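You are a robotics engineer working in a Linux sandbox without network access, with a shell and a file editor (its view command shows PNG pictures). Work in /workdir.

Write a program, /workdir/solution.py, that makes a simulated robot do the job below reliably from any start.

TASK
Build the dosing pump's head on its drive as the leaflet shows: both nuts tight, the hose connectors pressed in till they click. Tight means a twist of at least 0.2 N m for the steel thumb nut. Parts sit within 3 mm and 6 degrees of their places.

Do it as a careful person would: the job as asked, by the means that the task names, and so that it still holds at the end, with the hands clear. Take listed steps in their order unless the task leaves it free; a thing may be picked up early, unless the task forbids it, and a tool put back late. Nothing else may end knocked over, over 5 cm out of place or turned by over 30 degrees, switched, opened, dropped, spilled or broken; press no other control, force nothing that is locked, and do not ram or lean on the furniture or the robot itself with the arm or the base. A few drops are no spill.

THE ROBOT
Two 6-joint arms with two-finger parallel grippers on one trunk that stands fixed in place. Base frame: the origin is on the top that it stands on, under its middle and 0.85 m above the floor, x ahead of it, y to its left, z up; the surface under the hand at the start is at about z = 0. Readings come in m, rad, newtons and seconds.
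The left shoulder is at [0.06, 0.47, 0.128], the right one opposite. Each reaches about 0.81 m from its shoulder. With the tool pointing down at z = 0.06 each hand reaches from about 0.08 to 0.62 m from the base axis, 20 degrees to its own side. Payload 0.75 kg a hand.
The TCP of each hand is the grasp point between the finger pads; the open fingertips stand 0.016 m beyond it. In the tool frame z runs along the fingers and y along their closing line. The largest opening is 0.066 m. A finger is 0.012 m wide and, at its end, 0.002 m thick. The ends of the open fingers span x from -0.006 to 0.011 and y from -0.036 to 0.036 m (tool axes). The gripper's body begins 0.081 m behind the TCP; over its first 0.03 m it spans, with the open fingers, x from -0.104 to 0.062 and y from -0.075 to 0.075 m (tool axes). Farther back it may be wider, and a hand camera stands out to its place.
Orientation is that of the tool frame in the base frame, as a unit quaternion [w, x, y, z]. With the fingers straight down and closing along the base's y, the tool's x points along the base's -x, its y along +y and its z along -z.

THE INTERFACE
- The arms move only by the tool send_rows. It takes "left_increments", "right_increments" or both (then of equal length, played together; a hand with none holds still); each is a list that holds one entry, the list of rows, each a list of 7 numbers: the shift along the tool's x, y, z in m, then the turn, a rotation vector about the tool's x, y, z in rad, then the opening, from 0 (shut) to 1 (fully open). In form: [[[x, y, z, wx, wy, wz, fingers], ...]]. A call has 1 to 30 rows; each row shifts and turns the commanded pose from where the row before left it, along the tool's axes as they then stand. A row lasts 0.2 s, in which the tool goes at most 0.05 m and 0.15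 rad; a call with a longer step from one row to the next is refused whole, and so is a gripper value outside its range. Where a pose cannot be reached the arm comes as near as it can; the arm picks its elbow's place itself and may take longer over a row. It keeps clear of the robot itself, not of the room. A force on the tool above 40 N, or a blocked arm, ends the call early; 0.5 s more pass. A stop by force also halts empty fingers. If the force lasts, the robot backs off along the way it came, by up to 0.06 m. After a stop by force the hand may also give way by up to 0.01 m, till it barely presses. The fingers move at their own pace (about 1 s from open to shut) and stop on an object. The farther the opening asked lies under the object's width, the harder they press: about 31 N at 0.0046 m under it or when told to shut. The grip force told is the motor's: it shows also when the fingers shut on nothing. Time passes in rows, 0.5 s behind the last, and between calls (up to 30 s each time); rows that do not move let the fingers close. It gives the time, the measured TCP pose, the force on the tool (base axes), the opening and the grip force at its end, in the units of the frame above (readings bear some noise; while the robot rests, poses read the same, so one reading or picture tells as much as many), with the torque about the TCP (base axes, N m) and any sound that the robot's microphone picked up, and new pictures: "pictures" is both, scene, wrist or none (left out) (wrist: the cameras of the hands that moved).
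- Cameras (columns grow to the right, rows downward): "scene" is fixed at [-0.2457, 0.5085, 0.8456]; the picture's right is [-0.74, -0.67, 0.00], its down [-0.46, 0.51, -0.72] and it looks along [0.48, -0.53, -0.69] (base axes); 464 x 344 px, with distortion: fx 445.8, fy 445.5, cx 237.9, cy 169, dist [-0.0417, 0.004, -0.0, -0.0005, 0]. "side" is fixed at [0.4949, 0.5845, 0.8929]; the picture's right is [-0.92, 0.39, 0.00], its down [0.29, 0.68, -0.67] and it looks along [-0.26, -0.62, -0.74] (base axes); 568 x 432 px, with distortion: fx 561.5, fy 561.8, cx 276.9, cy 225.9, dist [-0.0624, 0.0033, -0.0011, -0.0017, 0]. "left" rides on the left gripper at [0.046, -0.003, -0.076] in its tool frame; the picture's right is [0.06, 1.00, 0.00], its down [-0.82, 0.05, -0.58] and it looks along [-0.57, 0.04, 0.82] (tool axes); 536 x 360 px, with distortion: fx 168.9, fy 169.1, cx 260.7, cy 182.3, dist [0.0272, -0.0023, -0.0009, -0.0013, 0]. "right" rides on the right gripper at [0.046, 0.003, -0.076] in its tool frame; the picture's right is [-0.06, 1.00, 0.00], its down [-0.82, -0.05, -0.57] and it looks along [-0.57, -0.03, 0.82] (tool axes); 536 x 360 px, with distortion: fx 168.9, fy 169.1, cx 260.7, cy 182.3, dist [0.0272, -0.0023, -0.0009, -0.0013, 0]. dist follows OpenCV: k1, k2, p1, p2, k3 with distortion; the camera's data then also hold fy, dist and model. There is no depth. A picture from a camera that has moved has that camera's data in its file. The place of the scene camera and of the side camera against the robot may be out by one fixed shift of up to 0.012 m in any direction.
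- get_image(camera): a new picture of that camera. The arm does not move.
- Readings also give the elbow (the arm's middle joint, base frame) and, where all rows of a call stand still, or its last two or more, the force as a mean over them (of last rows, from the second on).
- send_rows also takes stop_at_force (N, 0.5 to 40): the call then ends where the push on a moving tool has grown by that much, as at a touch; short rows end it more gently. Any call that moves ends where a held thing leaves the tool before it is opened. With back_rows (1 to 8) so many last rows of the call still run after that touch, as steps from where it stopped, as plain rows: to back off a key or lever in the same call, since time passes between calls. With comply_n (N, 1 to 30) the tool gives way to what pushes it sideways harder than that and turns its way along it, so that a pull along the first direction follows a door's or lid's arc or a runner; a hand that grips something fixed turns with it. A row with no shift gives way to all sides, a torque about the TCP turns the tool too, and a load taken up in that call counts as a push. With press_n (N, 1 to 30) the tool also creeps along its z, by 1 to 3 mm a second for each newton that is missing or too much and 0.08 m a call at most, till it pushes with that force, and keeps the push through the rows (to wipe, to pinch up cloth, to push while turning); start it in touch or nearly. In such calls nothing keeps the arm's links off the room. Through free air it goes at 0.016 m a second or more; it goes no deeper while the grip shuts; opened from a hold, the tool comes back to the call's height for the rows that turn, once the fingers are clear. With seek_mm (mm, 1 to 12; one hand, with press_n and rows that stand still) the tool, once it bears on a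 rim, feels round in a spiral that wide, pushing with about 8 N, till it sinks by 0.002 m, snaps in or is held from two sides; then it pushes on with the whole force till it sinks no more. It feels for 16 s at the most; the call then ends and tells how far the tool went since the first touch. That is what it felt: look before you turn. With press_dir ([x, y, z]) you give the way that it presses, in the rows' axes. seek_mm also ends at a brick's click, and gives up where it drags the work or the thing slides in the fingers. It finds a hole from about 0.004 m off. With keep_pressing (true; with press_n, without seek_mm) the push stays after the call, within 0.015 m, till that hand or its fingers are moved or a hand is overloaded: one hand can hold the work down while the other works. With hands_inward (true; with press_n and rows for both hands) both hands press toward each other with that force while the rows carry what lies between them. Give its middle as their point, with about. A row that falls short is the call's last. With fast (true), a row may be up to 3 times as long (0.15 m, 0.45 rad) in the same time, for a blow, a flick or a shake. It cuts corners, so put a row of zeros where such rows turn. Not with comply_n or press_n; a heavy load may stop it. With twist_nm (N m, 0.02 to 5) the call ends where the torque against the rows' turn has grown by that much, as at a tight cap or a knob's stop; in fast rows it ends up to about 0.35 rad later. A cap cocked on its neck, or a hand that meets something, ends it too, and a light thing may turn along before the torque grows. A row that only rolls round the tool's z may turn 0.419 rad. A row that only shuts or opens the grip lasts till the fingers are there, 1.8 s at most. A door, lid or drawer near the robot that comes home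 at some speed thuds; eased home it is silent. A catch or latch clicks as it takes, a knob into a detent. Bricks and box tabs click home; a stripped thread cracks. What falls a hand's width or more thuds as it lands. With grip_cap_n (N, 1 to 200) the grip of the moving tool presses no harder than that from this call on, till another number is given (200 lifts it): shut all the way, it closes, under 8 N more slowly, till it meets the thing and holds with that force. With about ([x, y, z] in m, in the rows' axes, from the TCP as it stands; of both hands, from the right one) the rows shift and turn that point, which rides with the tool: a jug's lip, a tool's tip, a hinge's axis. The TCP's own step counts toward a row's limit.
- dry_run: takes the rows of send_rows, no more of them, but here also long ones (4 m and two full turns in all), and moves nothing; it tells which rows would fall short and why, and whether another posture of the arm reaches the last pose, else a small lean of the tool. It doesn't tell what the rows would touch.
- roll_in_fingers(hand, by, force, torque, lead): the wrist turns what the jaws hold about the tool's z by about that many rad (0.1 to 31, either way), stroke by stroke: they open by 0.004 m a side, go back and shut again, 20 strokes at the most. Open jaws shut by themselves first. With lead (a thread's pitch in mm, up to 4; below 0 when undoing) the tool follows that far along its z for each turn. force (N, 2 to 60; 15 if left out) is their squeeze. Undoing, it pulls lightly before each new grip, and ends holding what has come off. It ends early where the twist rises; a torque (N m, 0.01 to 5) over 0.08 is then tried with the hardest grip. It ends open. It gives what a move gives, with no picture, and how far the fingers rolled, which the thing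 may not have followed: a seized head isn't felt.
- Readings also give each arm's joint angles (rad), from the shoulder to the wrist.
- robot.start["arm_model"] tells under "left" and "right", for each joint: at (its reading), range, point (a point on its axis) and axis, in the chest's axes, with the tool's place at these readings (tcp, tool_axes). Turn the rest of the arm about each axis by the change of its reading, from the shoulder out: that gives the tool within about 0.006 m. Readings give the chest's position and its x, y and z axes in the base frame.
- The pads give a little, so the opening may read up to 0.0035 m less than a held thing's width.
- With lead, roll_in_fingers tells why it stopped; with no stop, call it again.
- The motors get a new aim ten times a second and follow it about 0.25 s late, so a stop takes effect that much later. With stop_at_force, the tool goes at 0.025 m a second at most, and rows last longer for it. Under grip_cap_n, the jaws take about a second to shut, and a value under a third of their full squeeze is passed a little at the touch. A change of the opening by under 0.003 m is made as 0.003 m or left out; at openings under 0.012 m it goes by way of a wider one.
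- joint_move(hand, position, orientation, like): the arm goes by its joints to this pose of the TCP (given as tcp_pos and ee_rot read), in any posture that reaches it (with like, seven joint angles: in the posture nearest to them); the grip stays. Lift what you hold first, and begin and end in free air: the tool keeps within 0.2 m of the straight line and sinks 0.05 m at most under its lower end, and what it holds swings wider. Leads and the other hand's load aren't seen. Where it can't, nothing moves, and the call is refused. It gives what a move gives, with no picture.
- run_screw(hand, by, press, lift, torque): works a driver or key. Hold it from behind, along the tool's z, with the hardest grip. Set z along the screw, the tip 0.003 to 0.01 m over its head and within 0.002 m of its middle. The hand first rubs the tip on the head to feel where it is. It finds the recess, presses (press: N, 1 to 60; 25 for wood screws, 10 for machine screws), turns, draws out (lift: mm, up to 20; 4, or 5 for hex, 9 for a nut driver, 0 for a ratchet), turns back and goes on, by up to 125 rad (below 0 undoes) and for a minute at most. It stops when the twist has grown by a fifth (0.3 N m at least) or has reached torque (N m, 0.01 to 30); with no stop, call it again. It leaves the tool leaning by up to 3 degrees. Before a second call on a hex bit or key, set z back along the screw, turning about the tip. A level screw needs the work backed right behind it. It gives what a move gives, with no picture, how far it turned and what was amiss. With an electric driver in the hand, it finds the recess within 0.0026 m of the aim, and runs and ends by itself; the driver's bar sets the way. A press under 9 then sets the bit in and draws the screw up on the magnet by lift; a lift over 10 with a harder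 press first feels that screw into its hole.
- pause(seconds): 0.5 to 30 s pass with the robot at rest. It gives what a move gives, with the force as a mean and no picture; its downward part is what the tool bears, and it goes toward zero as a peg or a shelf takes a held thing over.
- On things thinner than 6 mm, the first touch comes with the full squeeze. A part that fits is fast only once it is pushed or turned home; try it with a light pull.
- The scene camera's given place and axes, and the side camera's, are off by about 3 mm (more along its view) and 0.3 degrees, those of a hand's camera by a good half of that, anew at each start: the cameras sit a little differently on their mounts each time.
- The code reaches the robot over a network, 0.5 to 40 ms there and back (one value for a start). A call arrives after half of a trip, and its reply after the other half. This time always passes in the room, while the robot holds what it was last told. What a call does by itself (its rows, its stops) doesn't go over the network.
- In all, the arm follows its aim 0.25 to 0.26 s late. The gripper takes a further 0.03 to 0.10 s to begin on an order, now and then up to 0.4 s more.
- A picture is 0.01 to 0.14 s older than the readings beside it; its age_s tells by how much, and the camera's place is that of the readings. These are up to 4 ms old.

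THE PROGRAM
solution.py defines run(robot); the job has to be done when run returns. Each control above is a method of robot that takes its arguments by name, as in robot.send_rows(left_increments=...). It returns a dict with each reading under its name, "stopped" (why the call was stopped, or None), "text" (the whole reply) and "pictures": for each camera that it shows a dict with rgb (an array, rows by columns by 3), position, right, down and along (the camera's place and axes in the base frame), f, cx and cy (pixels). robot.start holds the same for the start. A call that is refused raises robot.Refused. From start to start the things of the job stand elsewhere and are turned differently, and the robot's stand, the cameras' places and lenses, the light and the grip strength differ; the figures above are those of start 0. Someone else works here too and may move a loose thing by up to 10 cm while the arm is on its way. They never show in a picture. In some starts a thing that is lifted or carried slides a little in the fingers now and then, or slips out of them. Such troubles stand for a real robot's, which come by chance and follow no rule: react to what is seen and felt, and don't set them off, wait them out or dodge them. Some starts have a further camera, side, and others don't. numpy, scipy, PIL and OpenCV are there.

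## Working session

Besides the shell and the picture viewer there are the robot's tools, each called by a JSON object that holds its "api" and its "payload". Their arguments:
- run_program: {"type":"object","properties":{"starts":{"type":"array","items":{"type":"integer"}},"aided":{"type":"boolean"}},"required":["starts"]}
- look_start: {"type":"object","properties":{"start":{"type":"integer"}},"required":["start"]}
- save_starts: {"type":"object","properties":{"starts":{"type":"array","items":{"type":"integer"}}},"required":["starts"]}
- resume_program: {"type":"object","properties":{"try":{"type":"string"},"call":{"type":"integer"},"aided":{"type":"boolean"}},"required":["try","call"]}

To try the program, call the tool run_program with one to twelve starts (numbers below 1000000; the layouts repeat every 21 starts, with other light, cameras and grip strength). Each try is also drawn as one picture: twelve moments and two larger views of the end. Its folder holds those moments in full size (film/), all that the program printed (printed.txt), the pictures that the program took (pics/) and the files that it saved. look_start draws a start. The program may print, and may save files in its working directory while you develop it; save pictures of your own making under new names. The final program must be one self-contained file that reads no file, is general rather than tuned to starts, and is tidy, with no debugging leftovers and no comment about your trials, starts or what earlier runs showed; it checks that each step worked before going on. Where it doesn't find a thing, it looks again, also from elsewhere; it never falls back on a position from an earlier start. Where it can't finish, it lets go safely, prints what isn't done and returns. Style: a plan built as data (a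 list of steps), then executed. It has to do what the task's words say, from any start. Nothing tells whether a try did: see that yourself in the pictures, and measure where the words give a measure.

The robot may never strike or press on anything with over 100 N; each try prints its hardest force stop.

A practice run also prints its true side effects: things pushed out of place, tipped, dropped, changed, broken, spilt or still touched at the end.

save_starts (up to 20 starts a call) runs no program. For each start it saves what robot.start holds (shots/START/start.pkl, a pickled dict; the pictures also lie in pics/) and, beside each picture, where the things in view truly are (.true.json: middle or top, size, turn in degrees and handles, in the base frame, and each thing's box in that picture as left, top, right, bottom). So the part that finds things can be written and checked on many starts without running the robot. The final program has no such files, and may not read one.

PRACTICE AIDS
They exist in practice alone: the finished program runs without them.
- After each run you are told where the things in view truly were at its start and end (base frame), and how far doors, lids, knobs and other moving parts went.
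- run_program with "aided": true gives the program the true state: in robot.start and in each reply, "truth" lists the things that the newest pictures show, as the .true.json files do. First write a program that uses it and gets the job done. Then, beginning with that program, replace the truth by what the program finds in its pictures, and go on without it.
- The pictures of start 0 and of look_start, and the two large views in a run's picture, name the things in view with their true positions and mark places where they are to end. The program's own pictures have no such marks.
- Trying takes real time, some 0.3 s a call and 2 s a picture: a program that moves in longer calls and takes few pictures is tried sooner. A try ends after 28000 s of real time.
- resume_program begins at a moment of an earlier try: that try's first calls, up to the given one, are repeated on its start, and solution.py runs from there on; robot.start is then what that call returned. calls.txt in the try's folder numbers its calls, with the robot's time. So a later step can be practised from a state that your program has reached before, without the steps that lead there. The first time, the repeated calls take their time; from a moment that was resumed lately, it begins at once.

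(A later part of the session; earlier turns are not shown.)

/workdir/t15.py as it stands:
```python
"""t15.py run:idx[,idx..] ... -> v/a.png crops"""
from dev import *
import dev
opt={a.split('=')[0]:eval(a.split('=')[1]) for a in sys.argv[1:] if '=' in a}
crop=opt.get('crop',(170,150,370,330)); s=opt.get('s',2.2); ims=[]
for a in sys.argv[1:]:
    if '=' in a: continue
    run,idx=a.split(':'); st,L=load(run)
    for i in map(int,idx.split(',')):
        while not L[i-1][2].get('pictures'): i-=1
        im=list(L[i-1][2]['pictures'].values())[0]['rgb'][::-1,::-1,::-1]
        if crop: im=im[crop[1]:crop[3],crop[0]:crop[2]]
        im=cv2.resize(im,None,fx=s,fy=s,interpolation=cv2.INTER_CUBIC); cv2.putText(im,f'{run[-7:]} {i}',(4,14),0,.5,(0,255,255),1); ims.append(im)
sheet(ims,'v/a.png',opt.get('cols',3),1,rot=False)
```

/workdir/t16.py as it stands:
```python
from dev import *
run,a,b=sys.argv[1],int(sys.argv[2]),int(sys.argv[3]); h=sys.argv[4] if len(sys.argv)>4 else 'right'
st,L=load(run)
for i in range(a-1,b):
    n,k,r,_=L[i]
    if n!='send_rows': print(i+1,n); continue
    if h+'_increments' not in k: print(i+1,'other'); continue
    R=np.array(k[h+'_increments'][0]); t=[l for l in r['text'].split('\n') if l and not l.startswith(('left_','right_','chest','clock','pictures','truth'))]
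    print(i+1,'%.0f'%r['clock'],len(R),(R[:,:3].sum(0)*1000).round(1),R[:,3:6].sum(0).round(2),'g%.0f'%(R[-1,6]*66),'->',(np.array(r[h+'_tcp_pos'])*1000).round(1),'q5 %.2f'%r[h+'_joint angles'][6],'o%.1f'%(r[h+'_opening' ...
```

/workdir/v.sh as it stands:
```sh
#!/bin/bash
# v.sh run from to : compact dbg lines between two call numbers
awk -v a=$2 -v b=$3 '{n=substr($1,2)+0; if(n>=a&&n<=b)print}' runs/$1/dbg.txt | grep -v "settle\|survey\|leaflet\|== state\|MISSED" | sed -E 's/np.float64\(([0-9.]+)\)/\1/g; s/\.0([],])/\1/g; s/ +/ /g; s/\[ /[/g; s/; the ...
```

```bash
cd /workdir && ./v.sh 032_start85 945 975 190; python3 t16.py 032_start85 945 975 | grep -v "get_image\|dry_run" | sed -E 's/ +/ /g; s/\[ /[/g; s/right joints.*//' | cut -c1-200;  python3 t15.py 032_start85:947,953,955,957,959,965,967,969,971,1623,1895,1898 cols=4 s=1.4
```

```text
[945 659] gripped 12.0 32.8
[947 661] load 0.0 fit 0.88/34 [-0.3 0.1 0.2] [-0.1 -0.3 0.1] at [-60.6 -358.3 35.7] TRUE-est [3.1 1.3 0.3] tilt 91/89
[951 666] load 0.83 h0.97/62 fit 0.64/34 [-0.2 0.1 -0.1] [-0.1 0. 0.2] at [-94. -235. 50.6] TRUE-est [1.2 -1.2 0.4] tilt 2/1
[953 667] load 0.79 h0.98/61 fit 0.72/34 [-0.6 0. 0.1] [0.1 0.2 -0.1] at [-96.5 -235.1 42.9] TRUE-est [1.7 -1.2 0.1] tilt 3/0
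[955 668] load 0.81 h0.97/60 fit 0.69/34 [-0.5 -0.1 -0. ] [0.2 0.2 -0.4] at [-94.3 -235.3 42.8] TRUE-est [1.5 -0.9 0.2] tilt 3/1
[957 670] load 0.81 h0.92/55 fit 0.46/24 [0.2 0.1 0.1] [0.3 -0.1 -0.6] at [-98.7 -231.5 31.8] TRUE-est [0.7 0.2 0.2] tilt 24/1
[957 670] slid 0.50 [0. 0.1 0.2] -2 TRUE-est [0.8 0.1 0.1] tilt 24/3
[957 670] tap (0, 0) sunk 6.47 off [-3.7 3.9] [-1.8, 3.3, 4.9]
[959 671] load 0.76 h0.96/61 fit 0.66/34 [0.2 0.1 0.1] [0.1 -0.2 -0.2] at [-97.6 -231.6 39.6] TRUE-est [0.6 0.3 0.4] tilt 24/1
[961 672] load 0.79 h0.98/61 fit 0.66/34 [0. -0. 0.1] [-0. -0.2 0. ] at [-94.5 -234.3 43.2] TRUE-est [0.6 0. 0.8] tilt 25/0
[963 674] load 0.81 h0.98/60 fit 0.67/36 [0.4 -0.1 0.2] [0.1 -0.4 -0.1] at [-95.7 -236.4 40.9] TRUE-est [-0.1 0.1 1.1] tilt 25/0
[965 675] load 0.8 h0.98/61 fit 0.67/34 [-0.1 0. 0.1] [0.2 -0.3 -0.4] at [-95.7 -236. 42.6] TRUE-est [0.9 -0.3 0.4] tilt 26/0
[967 676] load 0.78 h0.93/54 fit 0.58/31 [0.6 -0. 0.2] [-0.1 -0.1 0.1] at [-96.1 -234.4 35.6] TRUE-est [0.2 0.1 1.4] tilt 29/0
[967 676] tap (0, 0) sunk 2.74 off [-1.1 1. ] [-1.4, -2.9, 16.9]
[969 677] load 0.78 h0.94/55 fit 0.56/31 [0.4 0. 0.1] [0. -0. -0.] at [-96.2 -233.8 35.8] TRUE-est [0.3 -0.5 1.2] tilt 29/1
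[971 679] load 0.77 h0.91/57 fit 0.38/28 [0.2 -0.2 0.1] [0.2 -0. -0.3] at [-97.7 -231.7 34.4] TRUE-est [-0.3 0.3 0.6] tilt 38/1
[971 679] slid 0.54 [-1.3 -0. -1. ] 1 TRUE-est [0.1 0.3 -1.3] tilt 38/1
[972 680] !! stopped in row 4 (right hand): the held thing left the tool
[972 680] ** setback: the right arm was stopped (stopped in row 4 (right hand): the held thing left the tool
945 659 1 [0. 0. 0.] [0. 0. 0.] g0 -> [239.7 -407.8 12.7] q5 -0.32 o12.0 F [4.8, 4.5, 0.5] T [-0.18, 0.07, 0.04] 
946 661 4 [16.3 -1.6 -28.1] [0. -0.01 -0.01] g0 -> [239.7 -407.8 41.8] q5 -0.35 o12.0 F [-0.4, -1.0, -5.4] T [0.12, -0.17, 0.09] 
950 666 22 [-34.3 13. -14.2] [-0.06 -1.07 -1.46] g0 -> [227.5 -305.2 61.9] q5 -2.56 o12.0 F [2.0, -1.3, 4.6] T [0.0, 0.18, 0.16] 
952 667 3 [4.4 1.6 6.9] [-0. 0.02 -0.01] g0 -> [225. -305.6 53.7] q5 -2.57 o12.0 F [1.3, -1.7, 2.4] T [0.0, 0.18, 0.16] 
954 668 2 [2.1 -4.6 -5. ] [0.01 -0. -0. ] g0 -> [227.7 -306.1 53.7] q5 -2.58 o12.0 F [-5.0, -0.3, -0.6] T [0.0, -0.02, -0.01] 
956 670 4 [7.7 4.9 12.6] [-0.02 -0. 0.01] g0 -> [223.4 -301.8 42.6] q5 -2.60 o12.0 F [-1.8, 3.3, 4.9] T [0.27, 0.22, -0.06] 
958 671 3 [-12.2 -5.5 -9.4] [0.01 -0. -0.01] g0 -> [224.1 -301.8 50.9] q5 -2.57 o12.0 F [-0.4, 1.7, -6.0] T [-0.02, -0.14, -0.15] 
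960 672 2 [1. 0.6 -5.2] [0.01 0.02 -0.01] g0 -> [227. -304.6 54.7] q5 -2.57 o12.0 F [2.7, 1.5, -5.2] T [0.1, 0.11, 0.0] 
962 674 2 [1.2 5.4 3.4] [-0. 0. -0.] g0 -> [225.7 -306.9 53. ] q5 -2.57 o12.0 F [6.8, 1.7, -3.3] T [0.15, 0.16, -0.02] 
964 675 2 [-2.7 -5. -2.6] [-0. 0. -0.01] g0 -> [225.6 -306.1 54.4] q5 -2.56 o12.0 F [0.2, 0.0, -6.9] T [-0.08, -0.16, -0.08] 
966 676 4 [10.1 4.1 13.1] [-0.01 -0.01 0.02] g0 -> [225.4 -304.8 47.1] q5 -2.59 o12.0 F [-1.4, -2.9, 16.9] T [-0.11, 0.03, 0.07] 
968 677 3 [2.1 -0.3 -0.8] [0.02 -0. -0. ] g0 -> [225.6 -304.7 46.9] q5 -2.61 o12.0 F [-2.6, -2.6, 21.1] T [-0.09, 0.26, 0.16] 
970 679 3 [1.4 1.2 2.5] [-0.01 0. 0. ] g0 -> [224.3 -302.6 45.1] q5 -2.61 o12.0 F [-2.3, -1.7, 21.7] T [0.03, 0.31, 0.24] 
972 680 4 [6.8 -5.4 -0.7] [-0. -0.01 0. ] g0 -> [230.4 -304.2 37.8] q5 -2.63 o0.0 F [5.6, 1.4, 1.5] T [-0.1, -0.08, 0.04] 
973 681 1 [-1.6 -3.6 -3.1] [0.01 0. -0.01] g10 -> [229.8 -304.1 38.5] q5 -2.62 o10.0 F [0.8, 0.5, -6.1] T [-0.01, -0.04, -0.01] 
974 682 5 [-33.1 -3.8 -29.9] [0. -0. -0.01] g10 -> [230.8 -303.4 82.5] q5 -2.51 o10.0 F [0.6, 0.6, -5.6] T [-0.02, -0.18, -0.2] 
975 684 5 [-32.3 -1.8 -27.2] [-0. -0.01 -0.01] g10 -> [229.6 -302.5 123.6] q5 -2.40 o10.0 F [0.0, 0.2, -5.7] T [0.02, -0.18, -0.16] 
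```

View /workdir/v/a.png

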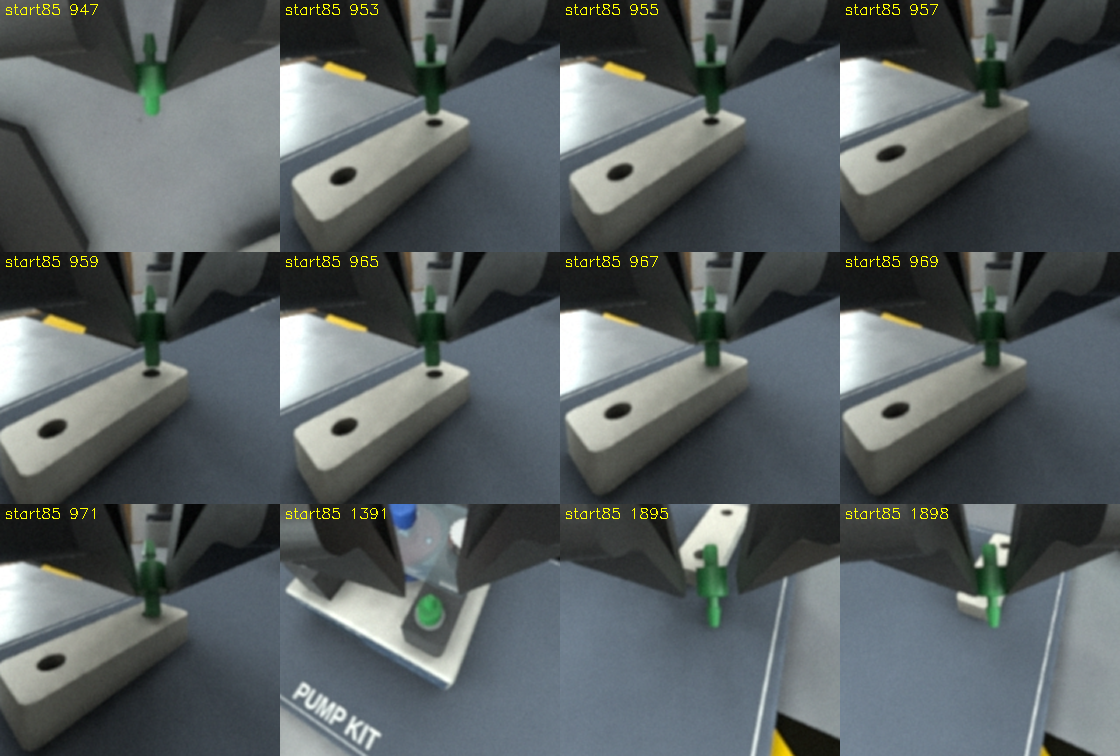

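```bash
cd /workdir && sed -n 42,200p s/65_find.py
```

```text
class Rest:
    """A way in which a kind of part can lie."""
    tilt: float         # of its axis, in degrees
    height: float       # of its origin over what it lies on
    yaws: range         # that look different, in degrees

    def axes(self, yaw):
        return turn(yaw * DEG * Z) @ turn(self.tilt * DEG * Y)


RESTS = {'cassette': [Rest(0, 0, range(0, 360, 5))],
         'cover': [Rest(0, 0, range(0, 180, 6))],
         'rotor': [Rest(0, 4.4, range(0, 90, 15))],
         'disc': [Rest(0, 4.4, range(0, 90, 15))],
         'connector': [Rest(90, 6.8, range(0, 360, 15))],
         'roller': [Rest(0, 8.5, range(1)), Rest(90, 8, range(0, 180, 20))],
         'nut': [Rest(0, 8, range(1)), Rest(180, 8, range(1)), Rest(90, 12.6, range(0, 360, 20)),
                 Rest(37, 10.5, range(0, 360, 30))]}
LEVELS = {'cassette': 42, 'cover': 11, 'rotor': 11, 'disc': 11, 'connector': 11, 'roller': 16, 'nut': 16}
# Turns of a part after which it looks much the same from afar.
LOOKALIKES = {'nut': [OTHER_END, shifted(OTHER_END, 4 * Z)], 'connector': [shifted(OTHER_END, -4 * Z)],
              **dict.fromkeys(('rotor', 'disc'), [pose(R=turn(yaw * DEG * Z)) for yaw in (-22, 22, 45)])}
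WORK_AREA = (-330, -460), (220, 420)


class EdgeMap:
    """The edges on one level as seen from above, each spot taken from the view that is nearest to it."""
    STEP = 1.5

    def __init__(self, views, z, area, blockers):
        xs, ys = (np.arange(a, b, self.STEP) for a, b in zip(*area))
        self.grid = np.stack(np.meshgrid(xs, ys, [z]), -1)[:, :, 0]
        self.slope, self.answers = np.zeros((2, len(ys), len(xs), 4), np.float32), {}
        nearest, coarse = np.full((len(ys), len(xs)), 450.0), self.grid[1::3, 1::3]
        for view in views:
            shown = view.shows(coarse.reshape(-1, 3), blockers).reshape(coarse.shape[:2])
            shown = cv2.resize(shown.astype(np.uint8), (len(xs), len(ys)), interpolation=cv2.INTER_NEAREST) > 0
            distance = np.linalg.norm(self.grid - view.eye, axis=2)
            better = shown & (distance < nearest)
            image = cv2.GaussianBlur(view.colours(view.project(self.grid)), (0, 0), .6)
            self.slope[:, better] = np.array(np.gradient(image, axis=(1, 0)))[:, better]
            nearest[better] = distance[better]

    def answer(self, cue, direction):
        """How well each spot fits an edge with this cue whose outer side lies that way (in 16ths of a turn)."""
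        if (cue, direction) not in self.answers:
            c, s = np.cos(direction * np.pi / 8), np.sin(direction * np.pi / 8)
            fall, stray = -c * self.slope[0] - s * self.slope[1], s * self.slope[0] - c * self.slope[1]
            if cue == CUE['any']:
                fall, stray = (np.sqrt((slope[..., :3] ** 2).mean(2)) for slope in (fall, stray))
            else:
                fall, stray = fall @ CUE_WEIGHTS[cue], abs(stray @ CUE_WEIGHTS[cue])
            strength = np.clip((fall - 1.2 * stray - 1) / 4, 0, 1).astype(np.float32)
            self.answers[cue, direction] = np.pad(cv2.dilate(strength, np.ones((2, 2))), 70)
        return self.answers[cue, direction]

    def outlines(self, kind, count):
        """The poses at which the part's outline fits best, with heights that count from what it lies on."""
        shape, (rows, columns), found = SHAPES[kind], self.grid.shape[:2], []
        for rest in RESTS[kind]:
            scores = np.zeros((len(rest.yaws), rows, columns), np.float32)
            for score, yaw in zip(scores, rest.yaws):
                R = rest.axes(yaw)
                eye = (55 + shape.bounds[1][2]) * R[2]
                points, _, out, cues = shape.contour(eye)
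                shown = ~shape.hides(points, eye, -.6)
                for point, way, cue in zip(points[shown] @ R.T, out[shown] @ R.T, cues[shown]):
                    i, j = 70 + np.round(point[:2] / self.STEP).astype(int)
                    score += self.answer(cue, round(heading(way) * 8 / np.pi) % 16)[j:j + rows, i:i + columns]
            for row, column in zip(*peaks(cv2.GaussianBlur(scores.max(0), (0, 0), .8), 11, count)):
                R = rest.axes(rest.yaws[scores[:, row, column].argmax()])
                found.append(pose((*self.grid[row, column, :2], rest.height), R))
        return found

    def blobs(self, count):
        """Places where edges crowd together, as on a small part whose outline is faint."""
        busy = cv2.GaussianBlur(np.clip(np.sqrt((self.slope[..., :3] ** 2).mean((0, 3))) - 1, 0, 3), (0, 0), 6)
        (xx, xy), (_, yy) = (np.gradient(slope, axis=(1, 0)) for slope in np.gradient(busy, axis=(1, 0)))
        return self.grid[peaks(-xx - yy - np.hypot(xx - yy, 2 * xy), 15, count)]


def resting_poses(shape, T):
    """How a part can lie that would have the pose T on the bare table: level, or leaning on the board's edge."""
    grounds = {ground(T[:3, 3] + shift) for shift in (4 * X, -4 * X, 4 * Y, -4 * Y)}
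    points, poses = apply(T, shape.skin), [shifted(T, z * Z) for z in sorted(grounds)]
    if any(ground(point) == BOARD_TOP for point in points):
        for out, edge in ((X, BOARD_HIGH[0]), (Y, BOARD_HIGH[1]), (-X, BOARD_LOW[0]), (-Y, BOARD_LOW[1])):
            hinge = edge * abs(out) + BOARD_TOP * Z
            overhang = ((points - hinge) @ out).max()
            if overhang > 16 and (T[:3, 3] - hinge) @ out > -8:
                tip = turn(np.arcsin(BOARD_TOP / overhang) * np.cross(Z, out))
                tipped = pose(hinge, tip) @ shifted(T, BOARD_TOP * Z - hinge)
                poses.append(pose((*T[:2, 3], tipped[2, 3]), tipped[:3, :3]))
    return poses


def fit_resting(kind, T, views, blockers):
    """Fits a part that lies near T to the nearest views that show it."""
    shape = SHAPES[kind]
    views = sorted(views, key=lambda view: length(view.eye - T[:3, 3]))
    views = list(islice((view for view in views if view.shows(apply(T, shape.skin) + 3 * Z, blockers).mean() > .6), 3))
    leaning = .02 < angle(T[:3, 2], Z) % (np.pi / 2) < np.pi / 2 - .02
    prior = spread([4, 4, 1.5 if leaning else .6], [.06 if leaning else .015] * 2, .15)
    distance = min([length(view.eye - T[:3, 3]) for view in views], default=1)
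    return fit_shape(shape, T, views, prior, [r for r in (9, 6) if r * distance < 1200] + [4, 3, 2, 1.5], blockers)


def find_parts(views, wanted, area, fixed, refuted, floor=0.0):
    """The likeliest loose parts of the wanted kinds, on the table and the board or else on a higher floor.

    Fixed bodies may hide them; at refuted parts nothing was to be had.
    """
    def merit(fit):
        doubts = sum(part.kind == kind and length(part.place - fit.T[:3, 3]) < 15 for part in refuted)
        return fit.score * min(fit.count / 80, 1) ** .3 * (fit.count > 15) - .15 * doubts

    def best_apart(fits):
        taken = []
        for fit in sorted(fits, key=merit, reverse=True):
            others = blockers + [(SHAPES[kind], other.T) for other in taken]
            core = apply(fit.T, np.array([HANDLES[kind].centre], float))
            if merit(fit) > .4 and all(shape.distance(apply(inverse(T), core)) > 2 for shape, T in others):
                taken.append(fit)
        return taken[:count]

    def fitted(starts):
        return [fit_resting(kind, T, views, blockers) for T in starts]

    parts = []
    for kind in [kind for kind in RESTS if kind in wanted]:
        count, blockers = wanted.count(kind), fixed + [part.body for part in parts]
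        edges = EdgeMap(views, LEVELS[kind] + (floor or BOARD_TOP / 2), area, blockers)
        fits = best_apart(fitted(start for T in edges.outlines(kind, 4 + 2 * count)
                                 for start in ([shifted(T, floor * Z)] if floor else resting_poses(SHAPES[kind], T))))
        sure = [fit.T[:3, 3] for fit in fits if merit(fit) > SURE + .06]
        if kind in ROUND and len(sure) < count:
            spots = [spot for spot in edges.blobs(5 if floor else 12 + count)
                     if all(length((spot - place)[:2]) > 20 for place in sure)]
            fits = best_apart(fits + fitted(pose((*spot[:2], (floor or ground(spot)) + rest.height), rest.axes(yaw))
                                            for spot in spots for rest in RESTS[kind] for yaw in rest.yaws[::2]))
        fits = best_apart(fits + fitted(fit.T @ other for fit in fits for other in LOOKALIKES.get(kind, ())))
        parts += [Part(kind, fit.T, merit(fit)) for fit in fits]
        dbg('found', floor, kind, *[f'{merit(f):.2f}@{f.T[:3, 3].round().astype(int).tolist()}/{angle(f.T[:3, 2], Z) / DEG:.0f}' for f in fits])  #D
    return parts
```

```bash
cd /workdir && for s in 90 98 83; do echo "== $s"; ./v.sh 032_start$s 0 99999 170 | grep -B7 "has no room" | grep -v refit; done; ./v.sh 032_start97 0 99999 170 | grep -B8 "out of reach"; ./v.sh 032_start98 0 70 200 | grep "rotor\|drive"
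```

```text
== 90
[1067 670] grip miss [-0.9 1.8 -0.4] -2.7 TRUE-est [0.6 -0.3 0.1] tilt 91/91
[1068 671] gripped 12.4 31.3
[1070 672] load 0.9 fit 0.87/25 [0.2 0. 0. ] [0.1 0.1 0.4] at [-113.3 -71.4 44.6] TRUE-est [0.3 0.4 -0.6] tilt 91/90
[1072 678] load 0.71 fit 0.43/26 [-0.8 -0. -0.1] [0. 0.2 0.2] at [-7.4 -135.3 28.6] TRUE-est [-0.6 2.3 -0.6] tilt 90/90
[1072 678] slid 0.87 [-1.2 0.2 -1.8] 2 TRUE-est [-0.4 2.3 -2.4] tilt 90/88
[1072 678] room -4.95
[1072 678] ** setback: the connector has shifted in the fingers so that the hand has no room
== 98
[1590 965] load 0.87 fit 0.90/31 [-1.4 0.1 -0.4] [-0. -0.5 0. ] at [-70.6 -133.6 27.7] TRUE-est [1.6 -1.4 0.3] tilt 91/90
[1590 965] slid 0.91 [-1.3 0.2 -0.9] 0 TRUE-est [1.7 -1.3 -0.2] tilt 91/90
[1590 965] room -2.51
[1592 966] load 0.87 fit 0.91/30 [-0.1 -0. 0. ] [0. 0. -0.1] at [-70.6 -133.5 20. ] TRUE-est [1.6 -0.5 0. ] tilt 91/90
[1592 966] room -2.8
[1594 967] load 0.89 fit 0.91/30 [-0.1 -0. 0. ] [-0. 0.2 0.1] at [-71.1 -135.2 17.7] TRUE-est [1.1 -0.8 -0.7] tilt 91/90
[1594 967] room -3.05
[1594 967] ** setback: the connector has shifted in the fingers so that the hand has no room
== 83
[1454 732] grip miss [-1.6 -1.3 -1.1] -4.2 TRUE-est [-0. -0.7 0.1] tilt 91/90
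[1456 733] grip miss [-0.3 0.8 -0.3] -4.0 TRUE-est [0. -0.2 0.1] tilt 91/90
[1457 734] gripped 34.8 33.1
[1459 736] load 0.78 fit 0.98/31 [-0.4 0. -0.2] [0.5 -0. -1.9] at [-131.9 30.9 46.7] TRUE-est [-0.1 0.1 0.3] tilt 87/90
[1461 740] load 0.76 fit 0.99/31 [-0.1 0.1 -0.1] [0.2 -0. -0.6] at [-7.7 -135.9 27.9] TRUE-est [-0.3 -0.1 -0.9] tilt 86/89
[1461 740] room -3.07
[1461 740] ** setback: the connector has shifted in the fingers so that the hand has no room
[1567 795] load 0.82 h0.98/33 fit 0.67/31 [-0.6 0. -0.2] [0.7 0.2 -1.2] at [-96.3 -235.3 42.8] TRUE-est [-1.7 1.3 1.2] tilt 11/0
[1569 796] load 0.7 h0.79/26 fit 0.71/27 [-0.8 -0. -0.2] [0.8 -0.1 -1.3] at [-93.4 -236.1 36.3] TRUE-est [-1.6 2.1 1.7] tilt 16/1
[1569 796] tap (-0.7, 0) sunk 2.03 off [1.6 -0.7] [-5, 0, 21.1]
[1571 798] load 0.87 h0.97/53 fit 0.54/31 [0.3 -0.1 0. ] [0.7 0.4 -1.1] at [-92.5 -236.4 44. ] TRUE-est [-1.5 1.4 2. ] tilt 16/1
[1571 798] slid 0.81 [-1.3 -0.1 -1. ] 10 TRUE-est [-2.1 2. 0.2] tilt 16/9
[1573 799] load 0.9 h0.98/56 fit 0.79/33 [-0.1 0. -0. ] [0. 0.2 -0.1] at [-93.6 -234.9 45. ] TRUE-est [-2.4 1.9 -0. ] tilt 11/4
[1575 801] load 0.9 h0.99/55 fit 0.83/33 [-0. 0. 0.] [0.1 0.2 -0.2] at [-93.6 -234.6 45.1] TRUE-est [-1.4 1.6 -0.1] tilt 11/4
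[1577 802] load 0.91 h0.99/57 fit 0.83/33 [-0.1 0. 0. ] [-0. 0.2 0.1] at [-93.5 -234.3 45.2] TRUE-est [-1.5 1.3 -0.2] tilt 11/4
[1578 803] ** setback: the right arm was stopped (out of reach)
[33 34] drive 0.77 0.86 0.93 0.9 0.87 0.83/232 [0.3 -0.2] -0.13
[33 34] on seat rotor 0.04/179@75.4 0.04/184@79.4 0.04/191@83.4 0.04/195@87.4 0.04/195@91.6 [-0.1 0.1 105.9] 0.12
[33 34] found 0.0 rotor 0.87@[50, -146, 12]/0
[33 34] ** setback: no rotor was found that a hand can bring to its seat
[65 98] drive 0.81 0.7 0.95 0.79 0.79 0.82/313 [0.2 -0.2] -0.09
[65 98] drive 0.81 0.72 0.95 0.76 0.79 0.83/311 [0. -0.3] -0.1
[65 98] on seat rotor 0.04/234@75.4 0.04/234@79.4 0.04/237@83.4 0.03/234@87.4 0.03/230@91.6 [0.5 0. 110.3] 0.29
[65 98] found 0.0 rotor 0.83@[50, -145, 12]/0
[65 98] == route rotor on the shaft [50.1 -145.1 12.2] [('right', 4.2, [0, 0, 75], 0)] dry 0
```

```bash
cd /workdir && ls && wc -l s/*.py
```

```text
an1.py
armcal.py
ba1.py
ba2.py
ba3.py
ba4.py
build.py
cam.py
dev.py
ed.py
edge.py
kin.py
off.py
pics
rect.py
runs
s
shots
solution.py
src
start0
t1.py
t10.py
t11.py
t12.py
t13.py
t14.py
t15.py
t16.py
t17.py
t18.py
t19.py
t2.py
t20.py
t21.py
t22.py
t23.py
t24.py
t25.py
t26.py
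t27.py
t28.py
t29.py
t3.py
t30.py
t31.py
t32.py
t33.py
t34.py
t35.py
t36.py
t37.py
t4.py
t5.py
t6.py
t7.py
t8.py
t9.py
tl.py
tt.py
v
v.sh
x
    97 s/10_geo.py
   298 s/20_shape.py
   166 s/30_vision.py
   222 s/40_calib.py
   195 s/50_arm.py
   349 s/60_plan.py
   185 s/65_find.py
   657 s/70_job.py
  2169 total
```

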